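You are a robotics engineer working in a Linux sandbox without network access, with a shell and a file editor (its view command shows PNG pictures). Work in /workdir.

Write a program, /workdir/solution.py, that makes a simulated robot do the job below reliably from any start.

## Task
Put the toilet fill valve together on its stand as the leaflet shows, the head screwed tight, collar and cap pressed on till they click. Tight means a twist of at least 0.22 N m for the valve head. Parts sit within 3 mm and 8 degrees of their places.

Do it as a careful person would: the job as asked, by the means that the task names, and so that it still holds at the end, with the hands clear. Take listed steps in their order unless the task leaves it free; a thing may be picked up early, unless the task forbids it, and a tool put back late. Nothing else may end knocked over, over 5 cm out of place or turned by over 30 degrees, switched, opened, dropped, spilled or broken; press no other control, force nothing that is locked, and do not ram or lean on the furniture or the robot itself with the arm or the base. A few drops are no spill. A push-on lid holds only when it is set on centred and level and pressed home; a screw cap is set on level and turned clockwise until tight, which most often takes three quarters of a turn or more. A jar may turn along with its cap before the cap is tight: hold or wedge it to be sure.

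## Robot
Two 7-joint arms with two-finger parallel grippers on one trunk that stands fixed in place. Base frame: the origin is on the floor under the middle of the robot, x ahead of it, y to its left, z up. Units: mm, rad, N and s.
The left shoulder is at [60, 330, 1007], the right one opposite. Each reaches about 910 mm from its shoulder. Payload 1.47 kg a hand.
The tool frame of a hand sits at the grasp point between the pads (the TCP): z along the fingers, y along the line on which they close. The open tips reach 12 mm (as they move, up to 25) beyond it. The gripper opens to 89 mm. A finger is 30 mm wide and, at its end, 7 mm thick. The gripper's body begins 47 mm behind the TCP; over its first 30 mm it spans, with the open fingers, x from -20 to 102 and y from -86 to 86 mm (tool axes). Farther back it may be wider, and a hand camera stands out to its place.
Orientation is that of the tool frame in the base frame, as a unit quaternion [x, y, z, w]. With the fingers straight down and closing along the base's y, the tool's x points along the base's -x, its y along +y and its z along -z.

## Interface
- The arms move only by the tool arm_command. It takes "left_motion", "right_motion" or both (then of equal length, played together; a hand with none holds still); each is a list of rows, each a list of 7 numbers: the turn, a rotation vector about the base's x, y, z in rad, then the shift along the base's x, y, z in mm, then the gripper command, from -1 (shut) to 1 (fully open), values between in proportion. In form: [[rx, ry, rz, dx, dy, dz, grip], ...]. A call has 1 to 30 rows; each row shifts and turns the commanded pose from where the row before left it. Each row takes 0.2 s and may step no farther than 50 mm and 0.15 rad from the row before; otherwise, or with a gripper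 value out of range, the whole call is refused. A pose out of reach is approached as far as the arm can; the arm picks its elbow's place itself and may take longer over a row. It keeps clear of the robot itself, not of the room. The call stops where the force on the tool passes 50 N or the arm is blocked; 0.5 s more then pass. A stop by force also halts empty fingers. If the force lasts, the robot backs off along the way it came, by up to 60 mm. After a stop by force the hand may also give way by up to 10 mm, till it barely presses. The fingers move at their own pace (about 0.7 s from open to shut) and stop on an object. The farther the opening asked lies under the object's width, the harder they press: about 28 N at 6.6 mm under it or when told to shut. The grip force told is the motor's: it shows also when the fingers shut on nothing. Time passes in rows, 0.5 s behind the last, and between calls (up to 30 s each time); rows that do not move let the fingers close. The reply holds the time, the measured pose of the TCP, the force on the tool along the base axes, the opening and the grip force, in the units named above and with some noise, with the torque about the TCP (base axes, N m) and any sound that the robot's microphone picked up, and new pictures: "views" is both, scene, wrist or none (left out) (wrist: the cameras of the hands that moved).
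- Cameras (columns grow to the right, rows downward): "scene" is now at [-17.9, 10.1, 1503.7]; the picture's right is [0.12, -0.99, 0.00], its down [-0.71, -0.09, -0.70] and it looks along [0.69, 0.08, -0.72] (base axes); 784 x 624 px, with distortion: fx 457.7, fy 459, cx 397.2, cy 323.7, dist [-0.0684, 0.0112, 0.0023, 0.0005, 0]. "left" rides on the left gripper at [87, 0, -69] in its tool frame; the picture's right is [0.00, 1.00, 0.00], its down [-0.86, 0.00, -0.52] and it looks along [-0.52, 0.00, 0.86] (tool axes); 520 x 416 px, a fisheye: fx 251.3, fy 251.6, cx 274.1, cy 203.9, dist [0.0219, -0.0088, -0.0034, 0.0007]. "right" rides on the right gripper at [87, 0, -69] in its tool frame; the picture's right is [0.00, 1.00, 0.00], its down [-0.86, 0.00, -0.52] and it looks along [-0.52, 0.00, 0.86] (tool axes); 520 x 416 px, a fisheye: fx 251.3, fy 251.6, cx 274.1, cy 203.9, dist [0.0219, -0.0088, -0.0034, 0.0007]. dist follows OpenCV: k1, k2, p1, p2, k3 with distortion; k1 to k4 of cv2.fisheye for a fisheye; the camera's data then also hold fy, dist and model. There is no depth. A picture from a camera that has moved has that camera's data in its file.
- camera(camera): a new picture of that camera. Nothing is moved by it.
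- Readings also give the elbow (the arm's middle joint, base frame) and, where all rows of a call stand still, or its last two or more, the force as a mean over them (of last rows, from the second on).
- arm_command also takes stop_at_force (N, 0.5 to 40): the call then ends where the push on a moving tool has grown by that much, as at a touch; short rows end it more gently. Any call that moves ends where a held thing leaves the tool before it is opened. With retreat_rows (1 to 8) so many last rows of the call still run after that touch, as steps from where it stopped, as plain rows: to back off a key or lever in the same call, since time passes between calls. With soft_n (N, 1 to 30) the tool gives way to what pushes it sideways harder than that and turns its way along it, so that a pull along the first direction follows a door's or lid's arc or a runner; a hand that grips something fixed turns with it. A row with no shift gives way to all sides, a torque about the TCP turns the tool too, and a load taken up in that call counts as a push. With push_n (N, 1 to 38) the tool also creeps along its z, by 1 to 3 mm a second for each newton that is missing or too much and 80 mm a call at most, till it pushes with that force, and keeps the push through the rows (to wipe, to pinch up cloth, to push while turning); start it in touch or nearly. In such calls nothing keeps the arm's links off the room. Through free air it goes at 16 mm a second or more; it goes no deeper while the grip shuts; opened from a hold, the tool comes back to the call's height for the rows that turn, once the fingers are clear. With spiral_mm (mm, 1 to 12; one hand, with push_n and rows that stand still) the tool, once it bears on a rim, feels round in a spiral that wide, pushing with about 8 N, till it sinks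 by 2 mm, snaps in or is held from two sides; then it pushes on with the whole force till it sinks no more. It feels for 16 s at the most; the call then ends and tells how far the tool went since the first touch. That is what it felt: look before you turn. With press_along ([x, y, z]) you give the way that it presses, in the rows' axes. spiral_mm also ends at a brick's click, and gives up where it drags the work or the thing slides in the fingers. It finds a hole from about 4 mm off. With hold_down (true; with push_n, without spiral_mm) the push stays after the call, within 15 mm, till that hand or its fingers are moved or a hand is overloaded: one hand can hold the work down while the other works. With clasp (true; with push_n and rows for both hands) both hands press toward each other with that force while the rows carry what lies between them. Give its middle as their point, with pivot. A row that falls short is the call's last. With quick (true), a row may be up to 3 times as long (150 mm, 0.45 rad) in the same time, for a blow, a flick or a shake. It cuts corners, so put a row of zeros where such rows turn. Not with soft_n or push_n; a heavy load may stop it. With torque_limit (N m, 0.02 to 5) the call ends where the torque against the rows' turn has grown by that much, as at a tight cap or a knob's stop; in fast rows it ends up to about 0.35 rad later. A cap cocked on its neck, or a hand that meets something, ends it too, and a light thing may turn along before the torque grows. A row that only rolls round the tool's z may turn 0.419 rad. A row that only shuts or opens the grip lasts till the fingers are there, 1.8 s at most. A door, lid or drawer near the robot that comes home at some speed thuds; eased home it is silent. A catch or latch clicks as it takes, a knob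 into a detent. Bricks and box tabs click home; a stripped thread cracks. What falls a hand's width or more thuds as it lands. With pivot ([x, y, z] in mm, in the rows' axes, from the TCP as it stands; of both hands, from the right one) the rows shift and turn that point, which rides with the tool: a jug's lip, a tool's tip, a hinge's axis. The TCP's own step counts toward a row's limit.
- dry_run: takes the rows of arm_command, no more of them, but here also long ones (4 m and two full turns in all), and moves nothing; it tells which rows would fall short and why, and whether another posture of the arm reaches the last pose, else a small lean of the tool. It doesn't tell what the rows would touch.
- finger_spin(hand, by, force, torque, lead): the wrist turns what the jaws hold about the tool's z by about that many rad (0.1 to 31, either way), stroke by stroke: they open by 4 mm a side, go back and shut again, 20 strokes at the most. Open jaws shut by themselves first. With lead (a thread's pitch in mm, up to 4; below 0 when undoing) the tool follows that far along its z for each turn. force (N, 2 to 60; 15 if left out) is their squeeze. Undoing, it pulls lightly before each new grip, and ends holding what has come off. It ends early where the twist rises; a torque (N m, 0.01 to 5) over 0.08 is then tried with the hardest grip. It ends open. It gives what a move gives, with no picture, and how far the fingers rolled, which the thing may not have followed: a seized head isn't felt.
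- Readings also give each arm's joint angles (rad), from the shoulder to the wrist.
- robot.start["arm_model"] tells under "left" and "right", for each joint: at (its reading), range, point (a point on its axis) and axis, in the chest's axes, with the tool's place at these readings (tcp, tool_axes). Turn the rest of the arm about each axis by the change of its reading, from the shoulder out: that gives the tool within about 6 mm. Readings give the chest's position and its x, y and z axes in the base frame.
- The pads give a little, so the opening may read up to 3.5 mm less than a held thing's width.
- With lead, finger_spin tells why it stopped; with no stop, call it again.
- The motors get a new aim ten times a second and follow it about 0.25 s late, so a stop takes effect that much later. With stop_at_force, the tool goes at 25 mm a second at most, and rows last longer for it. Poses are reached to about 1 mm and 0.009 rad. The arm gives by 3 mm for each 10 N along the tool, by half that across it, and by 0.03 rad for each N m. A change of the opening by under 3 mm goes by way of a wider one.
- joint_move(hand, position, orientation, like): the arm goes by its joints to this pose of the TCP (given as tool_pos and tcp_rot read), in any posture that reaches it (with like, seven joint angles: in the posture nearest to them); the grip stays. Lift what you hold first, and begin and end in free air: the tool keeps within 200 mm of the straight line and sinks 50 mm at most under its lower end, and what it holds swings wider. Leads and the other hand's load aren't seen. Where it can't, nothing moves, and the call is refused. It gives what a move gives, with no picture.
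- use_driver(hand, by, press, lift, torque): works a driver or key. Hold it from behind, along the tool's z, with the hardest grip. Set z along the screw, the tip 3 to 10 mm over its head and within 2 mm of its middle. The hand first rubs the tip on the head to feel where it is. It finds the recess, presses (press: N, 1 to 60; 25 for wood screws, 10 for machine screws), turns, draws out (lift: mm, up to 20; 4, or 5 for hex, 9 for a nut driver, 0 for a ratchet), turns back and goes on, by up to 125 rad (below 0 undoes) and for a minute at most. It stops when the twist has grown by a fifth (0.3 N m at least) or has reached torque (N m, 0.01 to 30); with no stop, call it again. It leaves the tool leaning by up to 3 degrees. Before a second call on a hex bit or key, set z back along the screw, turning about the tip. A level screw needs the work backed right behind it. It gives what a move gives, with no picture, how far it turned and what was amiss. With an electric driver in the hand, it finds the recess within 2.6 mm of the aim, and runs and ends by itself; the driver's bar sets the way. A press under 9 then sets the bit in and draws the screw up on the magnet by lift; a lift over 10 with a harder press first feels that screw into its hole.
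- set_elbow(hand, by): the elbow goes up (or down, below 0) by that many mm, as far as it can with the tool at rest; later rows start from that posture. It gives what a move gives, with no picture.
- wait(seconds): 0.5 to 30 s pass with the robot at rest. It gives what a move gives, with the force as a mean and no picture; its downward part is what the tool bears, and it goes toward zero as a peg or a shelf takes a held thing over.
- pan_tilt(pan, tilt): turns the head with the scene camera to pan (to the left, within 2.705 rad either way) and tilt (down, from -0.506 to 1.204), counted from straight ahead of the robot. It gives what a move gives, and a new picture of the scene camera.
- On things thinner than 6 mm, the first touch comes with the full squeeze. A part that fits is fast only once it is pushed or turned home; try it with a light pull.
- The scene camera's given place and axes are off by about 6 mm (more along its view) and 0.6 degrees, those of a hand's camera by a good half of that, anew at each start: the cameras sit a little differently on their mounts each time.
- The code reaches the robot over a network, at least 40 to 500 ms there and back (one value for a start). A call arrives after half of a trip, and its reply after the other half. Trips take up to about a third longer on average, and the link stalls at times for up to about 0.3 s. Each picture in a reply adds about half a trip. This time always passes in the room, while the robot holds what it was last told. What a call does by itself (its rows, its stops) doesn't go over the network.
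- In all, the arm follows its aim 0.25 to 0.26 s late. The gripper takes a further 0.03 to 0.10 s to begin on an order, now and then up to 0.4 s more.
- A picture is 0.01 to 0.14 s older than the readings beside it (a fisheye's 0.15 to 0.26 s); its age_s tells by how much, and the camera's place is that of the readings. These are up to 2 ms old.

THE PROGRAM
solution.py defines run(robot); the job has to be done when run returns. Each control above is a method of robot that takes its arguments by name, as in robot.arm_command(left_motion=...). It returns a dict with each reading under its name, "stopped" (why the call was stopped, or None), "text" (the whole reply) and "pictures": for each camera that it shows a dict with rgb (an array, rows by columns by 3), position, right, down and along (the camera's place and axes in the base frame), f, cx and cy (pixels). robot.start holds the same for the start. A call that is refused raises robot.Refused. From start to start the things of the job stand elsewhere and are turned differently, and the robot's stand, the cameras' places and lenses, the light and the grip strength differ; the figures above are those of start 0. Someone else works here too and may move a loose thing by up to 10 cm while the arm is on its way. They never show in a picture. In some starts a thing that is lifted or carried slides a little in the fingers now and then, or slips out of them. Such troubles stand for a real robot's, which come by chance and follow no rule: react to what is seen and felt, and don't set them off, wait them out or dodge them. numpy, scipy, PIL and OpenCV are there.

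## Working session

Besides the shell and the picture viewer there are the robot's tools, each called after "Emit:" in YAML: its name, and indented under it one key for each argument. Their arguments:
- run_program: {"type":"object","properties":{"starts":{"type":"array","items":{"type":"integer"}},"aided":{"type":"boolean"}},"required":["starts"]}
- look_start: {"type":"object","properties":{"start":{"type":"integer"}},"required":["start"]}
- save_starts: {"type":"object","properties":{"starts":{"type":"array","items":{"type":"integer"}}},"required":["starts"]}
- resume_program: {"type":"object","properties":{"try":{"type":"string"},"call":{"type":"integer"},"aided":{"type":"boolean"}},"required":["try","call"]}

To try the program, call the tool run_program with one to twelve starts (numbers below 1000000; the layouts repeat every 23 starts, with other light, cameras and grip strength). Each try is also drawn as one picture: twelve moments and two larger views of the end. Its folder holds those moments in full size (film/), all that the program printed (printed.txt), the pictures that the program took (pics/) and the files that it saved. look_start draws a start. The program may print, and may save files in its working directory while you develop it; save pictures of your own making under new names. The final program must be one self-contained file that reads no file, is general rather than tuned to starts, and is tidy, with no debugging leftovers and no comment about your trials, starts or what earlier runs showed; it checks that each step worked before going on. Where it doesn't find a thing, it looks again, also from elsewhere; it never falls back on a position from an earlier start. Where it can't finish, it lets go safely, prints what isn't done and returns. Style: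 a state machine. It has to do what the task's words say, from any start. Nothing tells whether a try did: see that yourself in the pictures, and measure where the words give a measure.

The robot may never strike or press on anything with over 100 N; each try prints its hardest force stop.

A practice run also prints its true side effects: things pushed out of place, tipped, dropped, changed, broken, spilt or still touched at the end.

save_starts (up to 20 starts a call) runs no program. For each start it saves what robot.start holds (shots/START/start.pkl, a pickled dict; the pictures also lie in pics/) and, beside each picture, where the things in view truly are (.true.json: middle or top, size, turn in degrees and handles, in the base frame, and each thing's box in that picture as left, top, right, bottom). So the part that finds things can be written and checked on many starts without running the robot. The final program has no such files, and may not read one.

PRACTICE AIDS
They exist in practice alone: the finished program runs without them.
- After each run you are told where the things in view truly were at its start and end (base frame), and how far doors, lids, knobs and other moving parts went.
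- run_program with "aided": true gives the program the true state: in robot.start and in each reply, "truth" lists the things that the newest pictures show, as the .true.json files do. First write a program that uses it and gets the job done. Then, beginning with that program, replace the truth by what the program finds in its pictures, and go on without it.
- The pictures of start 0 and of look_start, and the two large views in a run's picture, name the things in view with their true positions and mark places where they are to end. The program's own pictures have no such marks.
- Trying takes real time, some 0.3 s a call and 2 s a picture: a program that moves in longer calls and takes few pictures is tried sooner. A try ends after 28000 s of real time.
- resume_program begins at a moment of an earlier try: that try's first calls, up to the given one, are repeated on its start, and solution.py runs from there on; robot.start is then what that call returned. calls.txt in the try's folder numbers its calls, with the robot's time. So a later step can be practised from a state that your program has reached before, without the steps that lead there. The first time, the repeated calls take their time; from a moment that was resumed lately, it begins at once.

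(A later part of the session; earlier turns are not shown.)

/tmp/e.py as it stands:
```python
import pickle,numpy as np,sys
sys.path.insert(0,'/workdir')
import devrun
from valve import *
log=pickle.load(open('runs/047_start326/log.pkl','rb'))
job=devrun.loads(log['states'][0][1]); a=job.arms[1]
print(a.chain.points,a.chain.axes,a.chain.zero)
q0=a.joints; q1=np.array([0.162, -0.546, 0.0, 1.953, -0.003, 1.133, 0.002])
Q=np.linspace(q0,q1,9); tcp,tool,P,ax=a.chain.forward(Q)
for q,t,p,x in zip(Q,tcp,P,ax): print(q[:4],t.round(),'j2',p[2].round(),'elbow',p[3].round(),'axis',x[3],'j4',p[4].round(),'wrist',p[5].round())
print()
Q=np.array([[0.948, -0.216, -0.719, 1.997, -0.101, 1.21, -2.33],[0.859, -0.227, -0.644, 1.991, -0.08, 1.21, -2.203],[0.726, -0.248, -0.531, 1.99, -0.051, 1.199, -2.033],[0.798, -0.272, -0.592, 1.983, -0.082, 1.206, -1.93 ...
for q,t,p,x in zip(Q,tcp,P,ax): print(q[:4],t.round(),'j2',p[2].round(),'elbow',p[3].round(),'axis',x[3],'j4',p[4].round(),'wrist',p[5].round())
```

```bash
cd /workdir; cat src/f_plan.py
```

```text
# ---------------------------------------------------------------- planning

RING_TILT = 1.1     # flat enough for the hand camera to pass the tube on the way down
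TILTS = {1.1: 0.0, 0.85: 0.15, 0.6: 0.5, 0.45: 0.65, 0.3: 0.75, 0.0: 1.0}      # with their costs
TAKING_TILTS = {**TILTS, -0.3: 1.2, -0.6: 2.5}                                  # for a part that has fallen over
LEAVING_TILTS = {**TAKING_TILTS, 1.35: 0.8, -0.6: 1.3, -0.85: 1.5}
ALL_ROUND = np.arange(-12, 12) * np.pi / 12
PLAY = 14           # the fingers open by this much more than a part is wide
LIFT = 45           # of the hand between two strokes on the valve head
DETOUR = 2.0        # the cost of putting a part down on its way
HIGH = 270          # above the table, a height from which the hand can go anywhere
PEEK = 38           # above its hold, the height from which the hand takes a last look at a part
CAMERA = np.array([87.0, 0.0, -69.0])       # in the tool's frame


def filled(corners, count=5):
    """Points spread over a solid with these corners."""
    return np.unique(np.linspace(corners[:, None], corners[None], count).reshape(-1, 3).round(), axis=0)


def hand_points(width):
    """Points of the hand, in the tool's frame, at an opening."""
    half, tip = width / 2, finger_tip(width)
    knuckle = (54 + 0.37 * width, -46 - 0.28 * width)
    finger = np.r_[filled(box((-15, 15), (half, half + 7), (tip, tip - 12)), 3),
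                   filled(box((-15, 15), (half, half + 13), (tip - 12, tip - 42)), 3),
                   filled(np.r_[box((-15, 15), (half + 13,), (tip - 42,)), box((-9, 9), knuckle[:1], knuckle[1:])])]
    shell = np.r_[box((-24, 24), (-48, 48), (-47,)), box((-36, 36), (-42, 42), (-150,))]
    return np.r_[finger, finger * [1, -1, 1], filled(shell, 9), filled(box((-55,), (-17, 17), (-84, -120))),
                 filled(box((72, 102), (-17, 17), (-62, -100)), 3)]


def link_balls(arm, q):
    """Middles and radii of balls that cover the arm from the elbow to the flange."""
    tcp, tool, points, axes = arm.chain.forward(q)
    along, wrist, elbow, across = tool[:, :, 2], points[:, 5], points[:, 3], axes[:, 5]
    middles = [tcp - 170 * along, tcp - 225 * along, wrist - 15 * along, wrist + 65 * across, wrist - 65 * across]
    middles += [wrist + share * (elbow - wrist) for share in (0.3, 0.55, 0.8, 1.0)]
    return np.stack(middles, 1), np.array([42, 48, 52, 45, 45, 70, 90, 100, 100])


def grasp_offset(width, low, tilt):
    """How far a part's waist is ahead of the TCP, and its underside below it."""
    tip, sine, cosine = finger_tip(width), abs(np.sin(tilt)), np.cos(tilt)
    return np.sign(tilt) * max(0.0, tip * sine - 15 * cosine - 3), low + tip * cosine + 15 * sine


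def reach_below(width, rot):
    """How far the hand reaches below its TCP."""
    return -(hand_points(width) @ rot[2]).min()


def leaning(body):
    return float(np.arccos(np.clip(body.rot[2, 2], -1, 1)))


def fallen_to(kind, body):
    """The lean at which a part comes to rest when it is let go on the table in a pose."""
    lean = leaning(body)
    if lean < kind.steady:
        return 0.0
    return kind.lying if lean < kind.lying + 0.25 and kind is not WASHER else np.pi


@dataclass
class Hold:
    """One way to come at a part or at the stand."""
    arm: Arm
    tilt: float
    azimuth: float
    width: float
    offset: tuple       # of the held part from the TCP: ahead and below
    top: float = 0      # above the table, the height that the hand comes down from
    cost: float = 0

    @classmethod
    def upright(cls, kind, arm, tilt, azimuth, top=0):
        return cls(arm, tilt, azimuth, kind.width, grasp_offset(kind.width, kind.low, tilt), top, TILTS.get(tilt, 0))

    @property
    def rot(self):
        return attitude(self.azimuth, self.tilt)

    def tcp(self, foot):
        return foot - heading(self.azimuth) * self.offset[0] + UP * self.offset[1]


class Planner:
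    """Finds ways for the hands that keep clear of the things, the other arm and the room."""

    def __init__(self, world, arms):
        self.world, self.arms = world, arms
        self.failed = []        # the holds that have been tried in vain on the present part, with its places

    def other(self, arm):
        return next(each for each in self.arms if each is not arm)

    def obstacles(self, without=(), berth=0):
        """Upright cylinders as x, y, radius, top."""
        rows = [(0, 0, 0, -1e3)]
        for kind, foot in self.world.loose().items():
            if kind is STAND and kind not in without:
                rows += [(*foot[:2], 58, foot[2] + 20), (*foot[:2], 28 + berth, foot[2] + self.world.stack_height())]
            elif kind not in without:
                height = max(kind.shape.height, 2 * kind.shape.radius * (kind in self.world.upset))
                rows.append((*foot[:2], kind.shape.radius, foot[2] + height))
        return np.array(rows)

    def beyond(self, points, corners=()):
        """How far points lie outside the ground plan that the things and some more corners span."""
        edges = ConvexHull([*self.world.spread()[:, :2], *corners], qhull_options="QJ").equations
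        return (points[..., :2] @ edges[:, :2].T + edges[:, 2]).max(-1)

    def beyond_room(self, points):
        """How far points lie outside the ground plan that the robot and the things span: it holds no wall."""
        return self.beyond(points, [arm.shoulder[:2] - [behind, 0] for arm in self.arms for behind in (0, 200)])

    def pulled_in(self, arm, place):
        """A place of the tool, drawn toward the robot as far as it takes to be near the known room."""
        places = place - np.outer(np.arange(0, 300, 10), heading(bearing(-arm.shoulder * [1, 0.5, 0], place)))
        return places[np.argmax(self.beyond_room(places) < 45)]

    def inside_room(self, arm, q):
        """How well elbow and wrist keep to the known room in each posture."""
        return 25 - self.beyond_room(arm.chain.forward(q)[2][:, [3, 5]]).max(1)

    def gaps(self, arm, q, width, obstacles, load=None):
        """The least gap between the arm and the things, the table or the other arm, in each posture."""
        tcp, tool, _, _ = arm.chain.forward(q)
        hand = hand_points(width)
        if load is not None:
            sides = np.array([-0.8, 0.8]) * load.shape.radius
            hand = np.r_[hand, load.world(box(sides, sides, (0, load.shape.height)))]
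        balls, radii = link_balls(arm, q)
        points = np.concatenate([hand @ tool.transpose(0, 2, 1) + tcp[:, None], balls], 1)
        sizes = np.r_[np.zeros(len(hand)), radii]
        beside = apart(points[:, :, None], obstacles) - obstacles[:, 2]
        above = points[:, :, 2:] - obstacles[:, 3]
        gaps = np.hypot(np.maximum(beside, 0), np.maximum(above, 0)) + np.minimum(np.maximum(beside, above), 0)
        other = self.other(arm)
        idle, idle_radii = link_balls(other, other.idle[None])
        idle, idle_radii = np.r_[idle[0], [3 * idle[0, 0] - 2 * idle[0, 1]]], np.r_[idle_radii, 105]
        to_other = np.linalg.norm(points[:, :, None] - idle, axis=3) - idle_radii
        to_table = (balls[..., 2] - radii).min(1) - self.world.table + 5
        return np.minimum((np.minimum(gaps.min(2), to_other.min(2)) - sizes).min(1), to_table)

    def clearance(self, arm, q, width, obstacles):
        """The gaps of these postures, but less where the arm reaches out into the unknown room."""
        to_room = self.inside_room(arm, q)
        return np.minimum(self.gaps(arm, q, width, obstacles), np.where(to_room > 0, np.inf, 18 + to_room))

    def rate(self, ways, foot, without):
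        """Those of one arm's holds that can be had at a place, with their costs; the cheapest first."""
        arm, width = ways[0].arm, ways[0].width + PLAY
        rots, lows = np.array([way.rot for way in ways]), np.array([way.tcp(foot) for way in ways])
        highs = np.array([at_height(place, self.world.table + way.top) for way, place in zip(ways, lows)])
        q, easy = arm.chain.inverse(np.r_[lows, highs], np.r_[rots, rots])
        low, high = np.split(q, 2)
        swerves = np.abs([(way.azimuth - bearing(arm.shoulder, foot) + np.pi) % (2 * np.pi) - np.pi for way in ways])
        bent = (low[:, 5] * high[:, 5] > 0) & (np.minimum(abs(low[:, 5]), abs(high[:, 5])) > 0.25)
        obstacles = self.obstacles(without)
        gaps = np.minimum(*np.split(self.clearance(arm, q, width, obstacles), 2))
        sight = np.linspace(lows + rots @ CAMERA + UP * PEEK, foot + UP * 10, 12)[:-1, :, None]
        blind = ((apart(sight, obstacles) < obstacles[:, 2]) & (sight[..., 2] < obstacles[:, 3])).any((0, 2))
        failures = sum(np.linalg.norm(rotvec(rots @ hold.rot.T), axis=1) < 0.35
                       for hold, place in self.failed if hold.arm is arm and apart(place, foot) < 25)
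        strain = np.maximum(abs(low[:, 3] - 2), abs(high[:, 3] - 2)) - 0.8
        outreach = self.beyond_room(lows + rots @ CAMERA) - 40
        already = (apart(lows, arm.aim) < 30) & (np.linalg.norm(rotvec(rots @ arm.aim_rot.T), axis=1) < 0.14)
        costs = (np.maximum([16 - gaps, 5 - gaps, strain, outreach], 0).T @ [0.25, 2, 3, 0.04]
                 + 3 * (blind + failures) - 0.8 * already
                 + 3 * np.minimum(swerves, 0.6 + swerves / 4) * [0.3 + max(way.tilt, 0) for way in ways])
        good = np.all(np.split(easy, 2), 0) & (bent | (swerves < 0.01)) & (gaps > 1)
        rated = [replace(way, cost=way.cost + cost) for way, cost, usable in zip(ways, costs, good) if usable]
        return sorted(rated, key=lambda way: way.cost)

    def holds(self, kind, foot, arm, tilts, without, top):
        """For each tilt, the best way for an arm to hold an upright part with its foot at a place."""
        ways = [Hold.upright(kind, arm, tilt, bearing(arm.shoulder, foot) + swerve, top)
                for tilt in tilts for swerve in np.arange(-6, 7) * (0.15 if tilt > 0.4 else 0.25)]
        return {way.tilt: way for way in self.rate(ways, foot, without)[::-1]}

    def picks(self, kind, foot):
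        for top in (200, 120):
            ways = {(arm, tilt): way for arm in self.arms
                    for tilt, way in self.holds(kind, foot, arm, TILTS, [kind], top).items()}
            if ways:
                break
        return ways

    def fittings(self, kind):
        seat = self.world.where(STAND) + UP * kind.rest
        tilts = (RING_TILT,) if kind.ring else tuple(TILTS)
        return {(arm, tilt): way for arm in self.arms if arm.calibrated
                for tilt, way in self.holds(kind, seat, arm, tilts, [kind, STAND], HIGH - 15).items()}

    def fitting(self, kind):
        """The best hold on a part that is on the stand."""
        ways = self.fittings(kind).values()
        if not ways:
            raise Trouble("the stand is out of reach")
        return min(ways, key=lambda way: way.cost + 0.5 * way.arm.parked)

    @staticmethod
    def pair(takes, gives):
        """The cheapest two holds with the same arm and tilt: (cost, take, give)."""
        pairs = [(take.cost + gives[key].cost + 0.5 * take.arm.parked, take, gives[key])
                 for key, take in takes.items() if key in gives]
        return min(pairs, key=lambda pair: pair[0], default=(np.inf, None, None))

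    def room_at(self, kind, spots):
        """The gap between a part, if it stood there, and the other things."""
        others = self.obstacles([kind])
        return (apart(spots[..., None, :], others) - others[:, 2]).min(-1) - kind.shape.radius

    def free_spots(self, kind, near):
        """Empty places among the things, where the table must be; roomy ones near a place first."""
        feet = self.world.spread()[:, :2]
        spots = box(*[np.arange(low, high, 20) for low, high in zip(feet.min(0), feet.max(0))], [self.world.table])
        gaps, depths = self.room_at(kind, spots), -self.beyond(spots)
        good = (depths > 0) & (gaps > 25)
        order = np.argsort((apart(spots, near) - 3 * np.minimum(gaps, 70) - 2 * np.minimum(depths, 50))[good])
        return spots[good][order]

    def delivery(self, kind):
        """Holds that take an upright part to the stand, or to a spot from where that is easier; or None."""
        takes, gives = self.picks(kind, self.world.where(kind)), self.fittings(kind)
        least, *way = *self.pair(takes, gives), None
        for spot in self.free_spots(kind, self.world.where(kind))[:120:2] if takes and gives else ():
            if least < DETOUR + 2 + sum(min(hold.cost for hold in holds.values()) for holds in (takes, gives)):
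                break
            there = self.picks(kind, spot)
            cost, take, give = self.pair(takes, there)
            cost += DETOUR + self.pair(there, gives)[0]
            if cost < least:
                least, way = cost, (take, give, spot)
        return way if least < np.inf else None

    def leavings(self, kind, arm, width, load, tilt, origin):
        """Holds at a tilt and free spots, handy and near its origin, for putting down what an arm holds."""
        body = load.within(0, attitude(0, tilt).T)
        offset = body.world(UP * kind.waist)[0], max(-body.lowest(), reach_below(width, attitude(0, tilt)) + 2)
        near = origin - heading(bearing(arm.shoulder, origin)) * max(apart(arm.shoulder, origin) - 580, 0)
        for spot in self.free_spots(kind, near)[:120:12]:
            ways = [Hold(arm, tilt, bearing(arm.shoulder, spot) + swerve, width, offset, 130) for swerve in ALL_ROUND]
            yield from ((way, spot) for way in self.rate(ways, spot, [kind])[::3] if way.cost < 6)

    def fallen_picks(self, kind, body, cramped):
        """The holds on a part that has fallen over: one for each arm, tilt and way that it then sits in the hand.

        Where it is cramped, the fingers may come from any side, with less play and with their edges.
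        """
        waist, axis, best = body.world(UP * kind.waist), body.rot[:, 2], {}
        width, shifts = 2 * kind.shape.radius - 1, (0,)
        if cramped:
            width, shifts = 2 * apart(body.world(kind.shape.rim_lines()[0]), waist).max() - 5, (0, 7, -7)
        low = max(2, waist[2] - body.lowest() - 10)
        along = bearing((0, 0), axis) + box((0, np.pi), (0, 0.12, -0.12), [0]).sum(1)
        for arm, (top, extra) in product(self.arms, ((200, 0), (120, 1))):
            azimuths = bearing(arm.shoulder, waist) + ALL_ROUND if cramped or abs(axis[2]) > 0.9 else along
            extra += 0.5 * arm.parked
            ways = [Hold(arm, tilt, azimuth, width, np.add(grasp_offset(width, low, tilt), (shift, 0)), top,
                         cost + extra + 0.3 * abs(shift) + 12 * abs(attitude(azimuth, 0)[:, 1] @ axis))
                    for (tilt, cost), shift, azimuth in product(TAKING_TILTS.items(), shifts, azimuths)]
            for way in self.rate(ways, at_height(waist, body.lowest()), [kind]):
                key = arm, way.tilt, heading(way.azimuth) @ axis > 0.5
                best[key] = min(best.get(key, way), way, key=lambda each: each.cost)
        return list(best.values())

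    def tumbles(self, kind, body, final):
        """Ways to take a fallen part up and put it down turned, the best first: (take, give, spot, how it rests)."""
        if final and leaning(body) - kind.steady > max(TAKING_TILTS) - min(LEAVING_TILTS):
            return
        place, options = at_height(body.world(UP * kind.waist), body.lowest()), []
        takes = self.fallen_picks(kind, body, False) or ([] if final else self.fallen_picks(kind, body, True))
        for take, (tilt, cost) in product(takes, LEAVING_TILTS.items()):
            load = body.within(take.tcp(place), take.rot)
            left = load.within(0, attitude(0, tilt).T)
            fall, lean = max(left.lowest() + reach_below(take.width, attitude(0, tilt)), 0), fallen_to(kind, left)
            askew = 4 + 4 * lean + 3 * abs(leaning(left) - lean) if lean else 2 * leaning(left) / kind.steady
            cost += take.cost + fall / 10 + askew
            if not (final and lean):
                options.append((cost, take, load, tilt, lean))
        for _, take, load, tilt, lean in sorted(options, key=lambda option: option[0])[:12]:
            for give, spot in islice(self.leavings(kind, take.arm, take.width, load, tilt, place), 8):
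                yield take, give, spot, kind.resting(spot, lean, bearing((0, 0), give.rot @ load.rot[:, 2]))

    def righting(self, kind):
        """Holds and a spot that stand a fallen part up, or leave it so that the next move can; or None."""
        fallback = None
        for *way, after in islice(self.tumbles(kind, self.world.body(kind), False), 40):
            if leaning(after) == 0 or next(self.tumbles(kind, after, True), None):
                return way
            fallback = fallback or way
        return fallback

    def outermost(self, arm):
        """The place among the things that lies farthest out on this arm's side."""
        return max(self.world.spread(), key=lambda foot: bearing(arm.shoulder, foot) * arm.shoulder[1])

    def parking(self, arm):
        """A pose out of the other arm's way, as high and as far back as the elbow has room for."""
        azimuth = bearing(arm.shoulder, self.outermost(arm))
        poses = [(arm.shoulder + heading(azimuth) * 420 + UP * up, attitude(azimuth, tilt))
                 for up, tilt in ((250, 0.6), (195, 0.35), (145, 0))]
        roomy = self.inside_room(arm, arm.chain.inverse(*zip(*poses))[0]) > 0
        return poses[np.argmax(roomy) if roomy.any() else -1]

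    def lookout(self, arm, share, tilt):
        """A pose from which the hand camera sees the table, some share of the way from the middle to the arm's side."""
        target = self.world.middle() + share * (self.outermost(arm) - self.world.middle())
        azimuth, reach = bearing(arm.shoulder, target), np.clip(apart(arm.shoulder, target) - 120, 480, 620)
        return at_height(arm.shoulder + heading(azimuth) * reach, self.world.table + HIGH), attitude(azimuth, tilt)

    def stand_views(self, arm):
        """Poses within reach from which the hand camera sees the stand from different sides."""
        top = self.world.where(STAND) + UP * self.world.stack_height()
        radial = bearing(arm.shoulder, top)
        poses = [(top - heading(radial + swerve) * back + UP * up, attitude(radial + swerve, tilt))
                 for swerve, tilt, back, up in ((0, 0.4, 120, 70), (0.8, 0.4, 100, 70), (-0.8, 0.4, 100, 70),
                                                (-0.45, 1.0, 60, 55), (0.45, 1.0, 60, 55), (0, 1.1, 40, 45))]
        q, easy = arm.chain.inverse(*zip(*poses))
        good = easy & (self.clearance(arm, q, arm.width, self.obstacles()) > 18)
        return [pose for pose, usable in zip(poses, good) if usable]

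    def viewpoint(self, hold, kind, sides=(0,)):
        """A pose short of the stand, or to its side if that is better over the table, to see it past a held part."""
        arm, over = hold.arm, hold.tcp(self.world.where(STAND) + UP * (kind.entry + 20))
        places, rots, costs = [], [], []
        for distance, side in product((100, 85, 70, 55, 40), sides):
            spin = turn(UP * distance * np.sin(side) / apart(arm.shoulder, over))
            places.append(arm.shoulder + spin @ (over - heading(hold.azimuth) * distance * np.cos(side) - arm.shoulder))
            rots.append(spin @ hold.rot)
            costs.append(self.beyond(places[-1]) + 0.4 * apart(places[-1], arm.aim) - 10 * distance)
        q, easy = arm.chain.inverse(places, rots)
        best = np.argmin(costs + 1e4 * ~(easy & (self.clearance(arm, q, 89, self.obstacles()) > 18)))
        return places[best], rots[best]

    def stroke(self):
        """The hold on the valve head that leaves the widest turn to both sides, and that turn."""
        foot = self.world.where(STAND) + UP * HEAD.rest
        obstacles, swerves, options = self.obstacles([STAND]), np.arange(-15, 16) * 0.1, []
        for arm, tilt in product(self.arms, (0.0, 0.15, 0.3, 0.45, 0.6, 0.75)):
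            hold = Hold.upright(HEAD, arm, tilt, bearing(arm.shoulder, foot))
            rots, good = [turn(UP * swerve) @ hold.rot for swerve in swerves], True
            for lift in (0, LIFT):
                q, easy = arm.chain.inverse([hold.tcp(foot) + UP * lift] * len(rots), rots)
                clear = self.clearance(arm, q, HEAD.width + PLAY, obstacles) > 10
                good &= easy & clear & (q[:, 3] > 0.7) & (q[:, 5] > 0.3)
            reach = np.abs(swerves[~good]).min(initial=1.6) - 0.1
            if arm.calibrated and reach > 0.15:
                options.append((reach - tilt - 0.1 * arm.parked, hold, reach))
        if not options:
            raise Trouble("the valve head is out of reach for turning")
        return max(options, key=lambda option: option[0])[1:]

    def ladder(self, arm, place, rot, floor):
        """For each level from a floor up, the nearest place within reach over a place, and the posture there."""
        levels = np.maximum(self.world.table + np.arange(60, HIGH + 100, 30), floor)
        places = np.array([at_height(place, level) for level in (*levels, place[2])])
        q, easy = arm.chain.inverse(places, [rot] * len(places))
        easy[-1] = True
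        rungs = (abs(places[:, 2] - levels[:, None]) + 1e4 * ~easy).argmin(1)
        return zip(places[rungs], q[rungs])

    def way(self, arm, place, rot):
        """A start near the tool and an end near a place, between which the arm can swing: low, but clear.

        An empty hand gives the stand a wide berth, in case it has been moved. A part is carried close over the table.
        """
        berth, floor = (90, place[2]) if arm.load is None else (10, min(place[2], arm.aim[2]))
        obstacles = np.r_[self.obstacles(berth=berth), [(0, 0, 1e4, self.world.table)]]
        goal, options = arm.chain.inverse(place, rot)[0], []
        starts = self.ladder(arm, self.pulled_in(arm, arm.aim), arm.aim_rot, arm.aim[2])
        for (start, first), (end, last) in zip(starts, self.ladder(arm, self.pulled_in(arm, place), rot, floor)):
            path = np.linspace(arm.joints if np.array_equal(start, arm.aim) else first, last, 16)[1:]
            if end[2] < place[2] - 1:
                if np.abs(last - goal)[0, [4, 6]].max() > 0.5:
                    continue
                path = np.r_[path, np.linspace(last, goal[0], 5)]
            gap = self.gaps(arm, path, arm.width, obstacles, arm.load).min()
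            if gap > 18:
                return start, end
            options.append((gap, start, end, path))
        _, start, end, path = max(options, key=lambda option: option[0])
        now, *ahead = self.gaps(arm, np.r_[[arm.joints], path], arm.width, self.obstacles(), arm.load)
        if min(ahead) < min(now - 3, 2):
            raise Trouble(f"no free way for the {arm.side} arm")
        return start, end
```

```bash
cd /workdir; ls runs | tail -20; ls runs/047* | head -30; cat brief.sh calls.sh last.sh; cat devrun.py
```

```text
043_start311
043_start312
043_start313
043_start314
043_start315
044_start306
045_start306
046_start306
047_start316
047_start317
047_start318
047_start319
047_start320
047_start321
047_start322
047_start323
047_start324
047_start325
047_start326
047_start327
runs/047_start316:
calls.txt
film
film.png
log.pkl
log.txt
pics
printed.txt
solution.py

runs/047_start317:
calls.txt
film
film.png
log.pkl
log.txt
pics
printed.txt
solution.py

runs/047_start318:
calls.txt
film
film.png
log.pkl
log.txt
pics
printed.txt
solution.py

# brief.sh RUN [width]: states and notes, no moves
d=$(ls -d /workdir/runs/$1 | tail -1); f=$d/log.txt; [ -f $f ] || f=$d/printed.txt
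grep -v '^    #' $f | sed 's/ real=.*//; s/true={.name.: .[a-z ]*., .centre.: /true=/; s/, .size.*tilt.:/ tilt/; s/, .foot_top_z.*//' | cut -c1-${2:-150}
# calls.sh RUN from to: all lines between two calls
d=$(ls -d /workdir/runs/$1 | tail -1); f=$d/log.txt; [ -f $f ] || f=$d/printed.txt
awk -v a=$2 -v b=$3 '/^    #/{n=substr($1,2)+0} n>=a&&n<=b' $f | sed 's/STOP stopped in row/STOP/; s/(.* hand): the force on the tool changed.*//; s/ r=0.00//; s/ r=-0.00//; s/ real=.*//; s/true={.name.: .[a-z ]*., .centre.: /true=/; s/, .size.*tilt.:/ tilt/; s/, .foot_top_z.*//; s/  */ /g' | cut -c1-${4:-150}
# last.sh RUN: setbacks of each try in a batch
for d in /workdir/runs/$1_*; do echo "## $(basename $d)"; awk '/^== /{st=$2" "$3" "$4" #"$6} /^Setback|^Trace|^Not done|REFUSED/{print "  ",st,substr($0,1,110)} /\[truth\] moved/{print "     ",$0}' $d/log.txt | head -${2:-30}; done
"""development wrapper: logs, saves views and job states; not part of the final program"""
import sys,pickle,io,time,zlib,os,traceback
sys.path.insert(0,'/workdir')
import valve
from valve import *
np.set_printoptions(precision=2,suppress=True,linewidth=220)
KINDS={k.name:k for k in THINGS}; SHAPES={k.name:k.shape for k in THINGS}
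TN={'stand':'valve stand'}
class Spy:
    def __init__(s,robot):
        s.r=robot; s.start=robot.start; s.Refused=robot.Refused; s.n=0; s.truth={}; s.fresh={}; s.t=0; s.verbose=True; s.side=None
        s.see(robot.start)
    def see(s,rep):
        if rep.get('truth') is not None and rep.get('pictures'):
            s.fresh={t['name']:t for t in rep['truth']}
            for n,t in s.fresh.items():
                o=s.truth.get(n)
                if o and np.linalg.norm(np.subtract(o['centre'],t['centre'])[:2])>4 and t['centre'][2]<790 or o and n=='valve stand' and apart(o['centre'],t['centre'])>4: print('      [truth] moved',n,o['centre'],'->',t['centre'],'tilt',t['tilt'])
            s.truth.update(s.fresh)
    def __getattr__(s,name):
        f=getattr(s.r,name)
        def g(**kw):
            s.n+=1
            try: rep=f(**kw)
            except s.Refused as e: print('   REFUSED',name,e); raise
            s.t=rep.get('time',s.t); s.see(rep); s.last=rep
            side=kw.get('hand') or ('left' if 'left_motion' in kw else 'right' if 'right_motion' in kw else None)
            side=s.side=side or getattr(s,'side',None)
            heard=[l for l in rep['text'].split('\n') if l.startswith('heard')]
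            if side and side+'_tool_pos' in rep and (s.verbose or rep['stopped'] or heard):
                rows=np.array(kw.get(side+'_motion',[[0]*7]))
                opt={k:v for k,v in kw.items() if k in('stop_at_force','torque_limit','views')}
                print(f"    #{s.n} {s.t:.0f} {side[0]} {name[:1]} d={rows[:,3:6].sum(0).round(1)} r={rows[:,2].sum():.2f} p={rep[side+'_tool_pos']} F={rep.get(side+'_mean force',rep[side+'_force'])} Tz={rep[side+'_wrist_torque'][2]} w={rep[side+'_grip_width']}",*opt.values(),*heard,('STOP '+rep['stopped'][:70]) if rep['stopped'] else '', rep[side+'_joint angles'] if name[0]=='j' else '')
            return rep
        return g
class P(pickle.Pickler):
    def persistent_id(s,o):
        if isinstance(o,Kind): return ('k',o.name)
        if isinstance(o,Shape): return ('s',[n for n,x in SHAPES.items() if x is o][0])
        if isinstance(o,Spy): return ('r',)
        if isinstance(o,dict) and 'pictures' in o: return ('d',{k:v for k,v in o.items() if k not in('pictures','truth','arm_model')})
class U(pickle.Unpickler):
    spy=None
    def persistent_load(s,i): return KINDS[i[1]] if i[0]=='k' else SHAPES[i[1]] if i[0]=='s' else i[1] if i[0]=='d' else s.spy
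def dumps(o): b=io.BytesIO(); P(b).dump(o); return b.getvalue()
def loads(b,spy=None): u=U(io.BytesIO(b)); u.spy=spy; return u.load()
def err(spy,kind,foot,rot=None):
    t=spy.fresh.get(TN.get(kind.name,kind.name))
    if t is None or foot is None: return ''
    c=foot+(np.eye(3) if rot is None else rot)[:,2]*kind.shape.height/2
    return f"err={(c-t['centre']).round(1)} tilt={t['tilt']}"
def instrument(spy,job,log):
    look=Arm.look
    def look2(arm):
        v=look(arm); pic=dict(spy.last['pictures'][arm.side]); pic['rgb']=cv2.imencode('.png',pic['rgb'])[1]
        log['views'].append(dict(n=spy.n,state=log['now'],pic=pic,side=arm.side,job=dumps(job),truth=spy.fresh)); return v
    Arm.look=look2
    obs=World.observe
    def obs2(w,view,kinds,*a,**k):
        r=obs(w,view,kinds,*a,**k)
        def d(kk):
            b=w.best(kk); t=spy.truth.get(TN.get(kk.name,kk.name))
            if b is None: return f"{kk.name.split()[-1]}:-"
            return f"{kk.name.split()[-1]}{'*' if kk in r else ''}:{b.evidence:.1f}/"+(f"{apart(b.foot,t['centre']):.0f}" if t else f"{b.foot[0]:.0f},{b.foot[1]:.0f}")
        print('   observe',' '.join(d(kk) for kk in kinds)); return r
    World.observe=obs2
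    def wrap(owner,name,fmt):
        if not hasattr(owner,name): return
        f=getattr(owner,name)
        def g(*a,**k):
            r=f(*a,**k); print('  ',name,fmt(r,*a)); return r
        setattr(owner,name,g)
    wrap(valve,'calibrate',lambda r,*a:f"{len(a[0])} views mount={(r[0]*[57.3,57.3,57.3,1,1,1]).round(2)} foot={r[1]} misfit={r[2]:.2f} "+err(spy,STAND,r[1]))
    wrap(valve,'fit_held',lambda r,v,b,*a:f"shift={r[0].foot-b.foot} lean={np.degrees(np.arccos(min(1,r[0].rot[2,2]))):.1f} support={r[1]:.2f} "+err(spy,job.part,r[0].foot,r[0].rot))
    wrap(World,'height_on_stand',lambda r,w,v,k,*a:f"{k.name} {r} stand "+err(spy,STAND,w.where(STAND))+f" true={spy.fresh.get(k.name)}")
    wrap(Job,'plan',lambda r,j:f"{j.part.name} {j.take.arm.side} tilt={j.take.tilt} az={j.take.azimuth:.2f}->{j.give.azimuth:.2f} cost={j.take.cost:.1f}+{j.give.cost:.1f} spot={j.spot}")
    wrap(Planner,'stroke',lambda r,p:f"{r[0].arm.side} tilt={r[0].tilt} sweep={r[1]:.1f}")
    loc=valve.locate
    def loc2(view,bodies,others,reach):
        r=loc(view,bodies,others,reach)
        if sys._getframe(1).f_code.co_name not in('sightings','upright_sightings'): print(f"   locate shift={r[0]-bodies[0].foot} support={r[1]:.2f}",err(spy,STAND,r[0]))
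        return r
    valve.locate=loc2
def drive(robot,resume=None,verbose=True,until=None,state=None,script=None):
    import importlib
    spy=Spy(robot); spy.verbose=verbose; log=dict(views=[],states={},now='')
    if resume:
        old=pickle.load(open(f'/workdir/runs/{resume[0]}/log.pkl','rb')); name,blob=old['states'][resume[1]]
        job=loads(blob,spy); spy.n=resume[1]; st=getattr(job,state or name)
    else: job=Job(spy); st=job.begin
    instrument(spy,job,log); t0=time.time()
    real=sys.stdout; sys.stdout=open('log.txt','w')
    try:
        if script: spy.state=st; script(job,spy); st=None
        while st:
            log['now']=st.__name__; log['states'][spy.n]=log['states'].get(spy.n) or (st.__name__,dumps(job))
            print(f"== {st.__name__} [{job.todo[0].name if job.todo else ''}] call {spy.n} t={spy.t:.0f} real={time.time()-t0:.0f} cpu={time.process_time():.0f}")
            if until and until(job,st.__name__): break
            st=job.step(st) if hasattr(job,'step') else st()
    except Exception: traceback.print_exc(file=sys.stdout)
    finally:
        pickle.dump(log,open('log.pkl','wb')); sys.stdout.close(); sys.stdout=real
        L=open('log.txt').read().split('\n')
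        from collections import Counter
        print(dict(Counter(l[:60] for l in L if l.startswith(('Setback','Trace','Not done','The fill')))))
```

```bash
cd /workdir; export OMP_NUM_THREADS=1; sh calls.sh 047_start326 0 22 230 | head -60; python3 /tmp/e.py; for d in runs/047_*; do echo $d; grep -m4 -E '^    #' $d/log.txt | cut -c1-220; done
```

```text
== begin [cone washer] call 0 t=0
 observe stand:0.4/6 washer:0.3/6 collar:0.5/8 cup:0.5/6 filter:0.2/6 head:0.3/17 seal:0.6/8 cap:0.5/8 holder:0.6/9
 #1 3 l s d=[0 0 0] p=[422.9, 187.6, 1006.7] F=[0.8, 0.2, 0.0] Tz=-0.01 w=88.6 
 #2 6 l j d=[0 0 0] p=[455.7, 189.3, 1201.7] F=[-1.2, -0.2, -0.5] Tz=0.02 w=88.6 [0.318, -0.41, 0.019, 1.88, 0.005, 1.323, -0.005]
 #3 8 r s d=[0 0 0] p=[504.1, -252.2, 1014.0] F=[0.3, 0.7, 1.6] Tz=0.01 w=89.0 
 #4 10 r j d=[0 0 0] p=[508.7, -248.4, 1049.8] F=[-0.2, -0.3, 0.1] Tz=-0.04 w=89.0 STOP stopped (right hand): the arm was blocked (forearm on something outsid [0.948, -0.216, -0.719, 1.997, -0.101, 1.21, -2.33]
 #5 12 r j d=[0 0 0] p=[503.6, -252.3, 1013.8] F=[0.4, -0.2, 0.5] Tz=0.01 w=89.0 [1.204, -0.164, -0.969, 2.002, -0.141, 1.237, -2.857]
Setback: the right arm was stopped: stopped (right hand): the arm was blocked (forearm on something outside); the commanded pose is now the measured one.
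== recover [cone washer] call 5 t=12
 #6 13 r w d=[0 0 0] p=[503.6, -252.3, 1014.0] F=[-0.22, 0.04, -0.01] Tz=0.0 w=89.0 
 #7 14 r a d=[-0.5 -0.1 0. ] p=[503.6, -252.3, 1014.0] F=[-0.4, -0.8, 0.0] Tz=-0.02 w=89.0 
== review [cone washer] call 7 t=14
== search [cone washer] call 7 t=14
 #8 16 r j d=[0 0 0] p=[509.0, -251.1, 1061.6] F=[0.1, 0.3, -0.5] Tz=-0.02 w=89.0 STOP stopped (right hand): the arm was blocked (forearm on something outsid [0.859, -0.227, -0.644, 1.991, -0.08, 1.21, -2.203]
 #9 18 r j d=[0 0 0] p=[503.9, -252.2, 1013.5] F=[0.0, 0.9, 0.5] Tz=-0.02 w=89.0 [1.148, -0.15, -0.92, 2.002, -0.127, 1.234, -2.868]
Setback: the right arm was stopped: stopped (right hand): the arm was blocked (forearm on something outside); the commanded pose is now the measured one.
== recover [cone washer] call 9 t=18
 #10 19 r w d=[0 0 0] p=[503.9, -252.2, 1013.6] F=[-0.1, -0.05, 0.0] Tz=-0.01 w=89.0 
 #11 20 r a d=[ 0.3 0.1 -0.4] p=[503.9, -252.2, 1013.6] F=[0.7, 0.1, -0.6] Tz=0.05 w=89.0 
== review [cone washer] call 11 t=20
== search [cone washer] call 11 t=20
 #12 23 r j d=[0 0 0] p=[510.1, -254.6, 1078.3] F=[-0.1, -0.2, -0.7] Tz=0.01 w=89.0 STOP stopped (right hand): the arm was blocked; the commanded pose is now t [0.726, -0.248, -0.531, 1.99, -0.051, 1.199, -2.033]
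 #13 25 r j d=[0 0 0] p=[503.8, -251.7, 1013.8] F=[-0.1, 0.3, 0.9] Tz=-0.02 w=89.0 [1.091, -0.141, -0.866, 2.004, -0.117, 1.232, -2.875]
Setback: the right arm was stopped: stopped (right hand): the arm was blocked; the commanded pose is now the measured one.
== recover [cone washer] call 13 t=25
 #14 26 r w d=[0 0 0] p=[503.7, -251.8, 1013.7] F=[-0.14, -0.05, 0.0] Tz=-0.04 w=89.0 
 #15 27 r a d=[-0.2 0.4 0.1] p=[503.7, -251.8, 1013.7] F=[-0.1, -0.1, -1.2] Tz=-0.01 w=89.0 
== review [cone washer] call 15 t=27
== search [cone washer] call 15 t=27
 #16 30 r j d=[0 0 0] p=[510.1, -256.9, 1086.1] F=[0.3, -0.2, -0.6] Tz=0.02 w=89.0 STOP stopped (right hand): the arm was blocked; the commanded pose is now t [0.798, -0.272, -0.592, 1.983, -0.082, 1.206, -1.932]
 #17 32 r j d=[0 0 0] p=[503.7, -251.5, 1013.8] F=[0.3, 0.1, 0.4] Tz=0.01 w=89.0 [1.03, -0.133, -0.81, 2.005, -0.106, 1.23, -2.88]
Setback: the right arm was stopped: stopped (right hand): the arm was blocked; the commanded pose is now the measured one.
== recover [cone washer] call 17 t=32
 #18 33 r w d=[0 0 0] p=[503.6, -251.5, 1014.0] F=[0.01, -0.23, -0.05] Tz=-0.02 w=89.0 
 #19 34 r a d=[-0.1 0.3 0.3] p=[503.7, -251.5, 1014.0] F=[-0.2, 0.0, 0.2] Tz=0.0 w=89.0 
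== review [cone washer] call 19 t=34
== search [cone washer] call 19 t=34
 #20 37 r j d=[0 0 0] p=[507.1, -260.5, 1137.1] F=[-0.7, 0.5, 0.6] Tz=0.03 w=89.0 STOP stopped (right hand): the arm was blocked; the commanded pose is now t [0.475, -0.335, -0.302, 1.974, -0.01, 1.182, -1.389]
 #21 40 r j d=[0 0 0] p=[503.5, -251.2, 1013.7] F=[0.3, 0.1, -0.9] Tz=-0.01 w=89.0 [0.935, -0.119, -0.721, 2.002, -0.087, 1.232, -2.894]
Setback: the right arm was stopped: stopped (right hand): the arm was blocked; the commanded pose is now the measured one.
== recover [cone washer] call 21 t=40
 #22 41 r w d=[0 0 0] p=[503.7, -251.3, 1014.0] F=[0.31, 0.02, -0.09] Tz=0.04 w=89.0 
[[  60.2 -330.  1006.9]
 [  60.2 -330.  1006.9]
 [  44.3 -378.9 1295.4]
 [  95.2 -366.7 1300.2]
 [ 431.8 -274.8 1261. ]
 [ 431.8 -274.8 1261. ]
 [ 504.3 -252.2 1163.9]] [[ 0.    0.    1.  ]
 [-0.95  0.31  0.  ]
 [-0.05 -0.17  0.98]
 [-0.24  0.96  0.15]
 [ 0.9   0.28 -0.33]
 [-0.3   0.95  0.  ]
 [-0.    0.   -1.  ]] [ 1.26 -0.18 -1.01  2.   -0.16  1.24 -2.84]
[ 1.26 -0.18 -1.01  2.  ] [ 504. -252. 1014.] j2 [  44. -379. 1295.] elbow [  95. -367. 1300.] axis [-0.24  0.96  0.15] j4 [ 432. -275. 1261.] wrist [ 432. -275. 1261.]
[ 1.12 -0.22 -0.89  1.99] [ 508. -253. 1039.] j2 [  32. -388. 1293.] elbow [  83. -377. 1300.] axis [-0.24  0.96  0.17] j4 [ 422. -288. 1280.] wrist [ 422. -288. 1280.]
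[ 0.98 -0.27 -0.76  1.99] [ 510. -256. 1067.] j2 [  17. -395. 1289.] elbow [  68. -384. 1299.] axis [-0.23  0.95  0.18] j4 [ 409. -301. 1300.] wrist [ 409. -301. 1300.]
[ 0.85 -0.31 -0.63  1.98] [ 510. -260. 1098.] j2 [   0. -398. 1286.] elbow [  50. -388. 1299.] axis [-0.23  0.96  0.18] j4 [ 392. -311. 1322.] wrist [ 392. -311. 1322.]
[ 0.71 -0.36 -0.51  1.98] [ 508. -264. 1131.] j2 [ -18. -397. 1281.] elbow [  31. -389. 1297.] axis [-0.22  0.96  0.17] j4 [ 371. -317. 1344.] wrist [ 371. -317. 1344.]
[ 0.57 -0.41 -0.38  1.97] [ 503. -267. 1165.] j2 [ -37. -393. 1276.] elbow [  11. -385. 1295.] axis [-0.22  0.97  0.15] j4 [ 349. -320. 1366.] wrist [ 349. -320. 1366.]
[ 0.44 -0.45 -0.25  1.96] [ 495. -269. 1198.] j2 [ -56. -384. 1270.] elbow [  -9. -377. 1293.] axis [-0.2   0.97  0.11] j4 [ 324. -317. 1385.] wrist [ 324. -317. 1385.]
[ 0.3  -0.5  -0.13  1.96] [ 485. -267. 1229.] j2 [ -74. -371. 1264.] elbow [ -28. -364. 1289.] axis [-0.19  0.98  0.06] j4 [ 299. -309. 1403.] wrist [ 299. -309. 1403.]
[ 0.16 -0.55  0.    1.95] [ 475. -263. 1256.] j2 [ -90. -355. 1257.] elbow [ -46. -347. 1285.] axis [-0.16  0.99 -0.  ] j4 [ 275. -295. 1417.] wrist [ 275. -295. 1417.]

[ 0.95 -0.22 -0.72  2.  ] [ 509. -248. 1050.] j2 [  24. -381. 1293.] elbow [  74. -370. 1302.] axis [-0.24  0.96  0.14] j4 [ 414. -284. 1288.] wrist [ 414. -284. 1288.]
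[ 0.86 -0.23 -0.64  1.99] [ 509. -251. 1062.] j2 [  17. -380. 1292.] elbow [  68. -370. 1302.] axis [-0.22  0.97  0.14] j4 [ 410. -290. 1297.] wrist [ 410. -290. 1297.]
[ 0.73 -0.25 -0.53  1.99] [ 510. -255. 1078.] j2 [   6. -378. 1291.] elbow [  57. -369. 1302.] axis [-0.21  0.97  0.12] j4 [ 401. -297. 1308.] wrist [ 401. -297. 1308.]
[ 0.8  -0.27 -0.59  1.98] [ 510. -257. 1085.] j2 [   5. -386. 1289.] elbow [  56. -377. 1301.] axis [-0.22  0.96  0.15] j4 [ 398. -301. 1314.] wrist [ 398. -301. 1314.]
[ 0.47 -0.34 -0.3   1.97] [ 507. -260. 1137.] j2 [ -26. -374. 1284.] elbow [  24. -366. 1300.] axis [-0.19  0.98  0.1 ] j4 [ 366. -306. 1349.] wrist [ 366. -306. 1349.]
runs/047_start316
    #1 3 l s d=[0 0 0] r=0.00 p=[450.7, 241.7, 1052.4] F=[0.1, -0.3, 0.5] Tz=0.02 w=88.5  
    #2 7 l j d=[0 0 0] r=0.00 p=[471.1, 242.9, 1257.4] F=[-0.3, 0.4, 0.4] Tz=0.02 w=88.5  [0.218, -0.545, -0.007, 1.948, -0.005, 1.136, 0.003]
    #3 8 r s d=[0 0 0] r=0.00 p=[427.1, -177.7, 1061.6] F=[0.2, 0.5, 0.8] Tz=0.0 w=88.7  
    #4 12 r j d=[0 0 0] r=0.00 p=[458.7, -198.6, 1201.9] F=[0.0, 0.2, -0.3] Tz=-0.01 w=88.7  [0.318, -0.414, 0.002, 1.885, 0.0, 1.319, -0.002]
runs/047_start317
    #1 2 l s d=[0 0 0] r=0.00 p=[427.3, 178.1, 1018.4] F=[-0.3, -0.5, -0.3] Tz=0.03 w=88.9  
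    #2 7 l j d=[0 0 0] r=0.00 p=[474.6, 263.4, 1257.4] F=[0.2, -0.7, -0.3] Tz=0.01 w=88.9  [0.134, -0.548, 0.016, 1.953, 0.014, 1.133, -0.014]
    #3 8 r s d=[0 0 0] r=0.00 p=[371.1, -125.1, 1083.8] F=[-1.0, 0.3, 0.5] Tz=-0.04 w=88.9  
    #4 12 r j d=[0 0 0] r=0.00 p=[469.0, -235.8, 1257.4] F=[0.7, 0.6, -0.4] Tz=0.01 w=88.9  [0.215, -0.548, 0.007, 1.953, 0.009, 1.133, -0.007]
runs/047_start318
    #1 2 l s d=[0 0 0] r=0.00 p=[386.6, -62.8, 1076.8] F=[0.3, -0.4, 0.5] Tz=-0.02 w=89.0  
    #2 6 l j d=[0 0 0] r=0.00 p=[340.2, 17.4, 1151.8] F=[0.2, -0.3, 0.4] Tz=0.01 w=89.0  [0.829, -0.162, 0.01, 1.684, 0.002, 1.614, 0.0]
    #3 7 r s d=[0 0 0] r=0.00 p=[422.8, -481.2, 1045.8] F=[0.1, 0.2, 0.5] Tz=-0.02 w=89.2  
    #4 11 r j d=[0 0 0] r=0.00 p=[465.0, -441.7, 1257.1] F=[-0.9, 0.0, -0.2] Tz=-0.02 w=89.2  [-0.262, -0.546, -0.005, 1.953, -0.003, 1.133, 0.007]
runs/047_start319
    #1 3 l s d=[0 0 0] r=0.00 p=[460.5, 208.8, 1061.9] F=[-0.2, 1.2, 0.3] Tz=-0.02 w=88.8  
    #2 7 l j d=[0 0 0] r=0.00 p=[479.3, 308.7, 1257.5] F=[-0.2, -1.4, -0.2] Tz=-0.03 w=88.8  [0.045, -0.546, 0.002, 1.95, 0.007, 1.138, -0.005]
    #3 8 r s d=[0 0 0] r=0.00 p=[416.9, -200.6, 1021.9] F=[-0.6, 0.6, -0.7] Tz=0.01 w=88.5  
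    #4 12 r j d=[0 0 0] r=0.00 p=[479.8, -326.2, 1257.2] F=[-0.4, 0.5, 0.4] Tz=0.06 w=88.5  [0.003, -0.545, 0.003, 1.95, 0.002, 1.138, -0.002]
runs/047_start320
    #1 2 l s d=[0 0 0] r=0.00 p=[436.9, 152.6, 1013.4] F=[-0.6, 0.0, 0.3] Tz=-0.02 w=88.8  
    #2 6 l j d=[0 0 0] r=0.00 p=[457.6, 194.7, 1202.4] F=[-0.3, -0.7, -0.4] Tz=-0.04 w=88.8  [0.304, -0.412, 0.016, 1.881, 0.01, 1.321, -0.009]
    #3 8 r s d=[0 0 0] r=0.00 p=[437.8, -306.0, 1032.7] F=[1.0, -0.2, -0.6] Tz=0.01 w=88.6  
    #4 12 r j d=[0 0 0] r=0.00 p=[479.5, -321.4, 1257.5] F=[-0.4, 0.8, 0.3] Tz=-0.01 w=88.6  [0.021, -0.546, 0.0, 1.95, 0.0, 1.138, 0.002]
runs/047_start321
    #1 3 l s d=[0 0 0] r=0.00 p=[431.0, 168.6, 1059.5] F=[0.5, 0.5, 0.8] Tz=-0.01 w=88.7  
    #2 7 l j d=[0 0 0] r=0.00 p=[468.6, 232.4, 1257.5] F=[0.1, -0.7, 0.8] Tz=0.02 w=88.7  [0.211, -0.546, 0.014, 1.95, 0.014, 1.138, -0.012]
    #3 8 r s d=[0 0 0] r=0.00 p=[390.8, -248.1, 1053.7] F=[0.1, 0.0, -0.5] Tz=0.03 w=88.5  
    #4 12 r j d=[0 0 0] r=0.00 p=[474.5, -259.4, 1256.7] F=[-1.0, 0.8, -0.3] Tz=-0.02 w=88.5  [0.148, -0.543, 0.014, 1.948, 0.01, 1.138, -0.007]
runs/047_start322
    #1 3 l s d=[0 0 0] r=0.00 p=[433.3, 162.3, 1024.2] F=[0.0, -0.4, -0.4] Tz=0.0 w=88.8  
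    #2 7 l j d=[0 0 0] r=0.00 p=[469.3, 238.7, 1257.3] F=[-0.4, 0.8, -0.7] Tz=0.02 w=88.8  [0.204, -0.545, 0.01, 1.948, 0.007, 1.141, -0.007]
    #3 8 r s d=[0 0 0] r=0.00 p=[414.4, -205.6, 1066.7] F=[0.2, 0.1, 0.2] Tz=0.04 w=88.7  
    #4 12 r j d=[0 0 0] r=0.00 p=[474.1, -263.3, 1257.5] F=[0.8, 0.0, -0.4] Tz=0.03 w=88.7  [0.134, -0.546, 0.017, 1.95, 0.01, 1.138, -0.007]
runs/047_start323
    #1 2 l s d=[0 0 0] r=0.00 p=[458.2, 66.0, 1029.4] F=[0.4, -0.3, 0.0] Tz=-0.01 w=88.8  
    #2 6 l j d=[0 0 0] r=0.00 p=[472.6, 253.3, 1257.3] F=[-0.1, 0.0, -0.5] Tz=0.02 w=88.8  [0.157, -0.545, 0.016, 1.948, 0.019, 1.141, -0.016]
    #3 8 r s d=[0 0 0] r=0.00 p=[427.6, -304.2, 1016.4] F=[-0.8, 0.4, 0.3] Tz=0.0 w=89.1  
    #4 12 r j d=[0 0 0] r=0.00 p=[479.4, -314.7, 1257.5] F=[0.0, 0.5, 0.0] Tz=0.0 w=89.1  [0.03, -0.543, 0.003, 1.944, 0.005, 1.143, 0.002]
runs/047_start324
    #1 2 l s d=[0 0 0] r=0.00 p=[442.1, 136.7, 1002.0] F=[-0.4, 0.3, 0.1] Tz=-0.02 w=88.8  
    #2 6 l j d=[0 0 0] r=0.00 p=[479.8, 311.1, 1257.3] F=[-0.1, -0.1, -0.3] Tz=0.0 w=88.8  [0.054, -0.545, -0.003, 1.948, -0.009, 1.138, 0.007]
    #3 7 r s d=[0 0 0] r=0.00 p=[480.4, -233.5, 1010.4] F=[0.2, -0.3, 0.2] Tz=0.03 w=89.0  
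    #4 11 r j d=[0 0 0] r=0.00 p=[468.2, -231.2, 1201.7] F=[-0.9, 0.4, 0.8] Tz=-0.01 w=89.0  [0.237, -0.412, 0.002, 1.883, -0.005, 1.321, 0.005]
runs/047_start325
    #1 2 l s d=[0 0 0] r=0.00 p=[497.0, 100.2, 1045.5] F=[0.0, -0.1, 0.5] Tz=-0.01 w=88.7  
    #2 6 l j d=[0 0 0] r=0.00 p=[475.9, 271.1, 1256.9] F=[-0.3, 0.3, -0.2] Tz=-0.03 w=88.7  [0.136, -0.546, 0.003, 1.951, 0.003, 1.136, -0.005]
    #3 7 r s d=[0 0 0] r=0.00 p=[401.6, -229.6, 1072.1] F=[0.2, -0.4, 0.3] Tz=0.01 w=88.9  
    #4 11 r j d=[0 0 0] r=0.00 p=[478.7, -300.8, 1257.6] F=[0.2, -0.9, 0.0] Tz=-0.02 w=88.9  [0.051, -0.548, 0.01, 1.953, 0.014, 1.133, -0.012]
runs/047_start326
    #1 3 l s d=[0 0 0] r=0.00 p=[422.9, 187.6, 1006.7] F=[0.8, 0.2, 0.0] Tz=-0.01 w=88.6  
    #2 6 l j d=[0 0 0] r=0.00 p=[455.7, 189.3, 1201.7] F=[-1.2, -0.2, -0.5] Tz=0.02 w=88.6  [0.318, -0.41, 0.019, 1.88, 0.005, 1.323, -0.005]
    #3 8 r s d=[0 0 0] r=0.00 p=[504.1, -252.2, 1014.0] F=[0.3, 0.7, 1.6] Tz=0.01 w=89.0  
    #4 10 r j d=[0 0 0] r=0.00 p=[508.7, -248.4, 1049.8] F=[-0.2, -0.3, 0.1] Tz=-0.04 w=89.0 STOP stopped (right hand): the arm was blocked (forearm on something outsid [0.948, -0.216, -0.719, 1.997, -0.101, 1.21, -2.33]
runs/047_start327
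    #1 2 l s d=[0 0 0] r=0.00 p=[371.9, 122.6, 1096.0] F=[-1.0, -0.1, -0.5] Tz=0.05 w=88.9  
    #2 6 l j d=[0 0 0] r=0.00 p=[423.9, 119.9, 1152.2] F=[-0.1, -0.1, 0.5] Tz=0.02 w=88.9  [0.604, -0.157, -0.072, 1.677, -0.009, 1.621, 0.009]
    #3 8 r s d=[0 0 0] r=0.00 p=[404.6, -224.2, 1028.6] F=[-0.4, -0.2, 0.0] Tz=0.0 w=88.9  
    #4 12 r j d=[0 0 0] r=0.00 p=[469.6, -235.6, 1257.0] F=[-0.5, -0.2, 0.8] Tz=0.02 w=88.9  [0.201, -0.543, 0.014, 1.946, 0.019, 1.14, -0.016]
```

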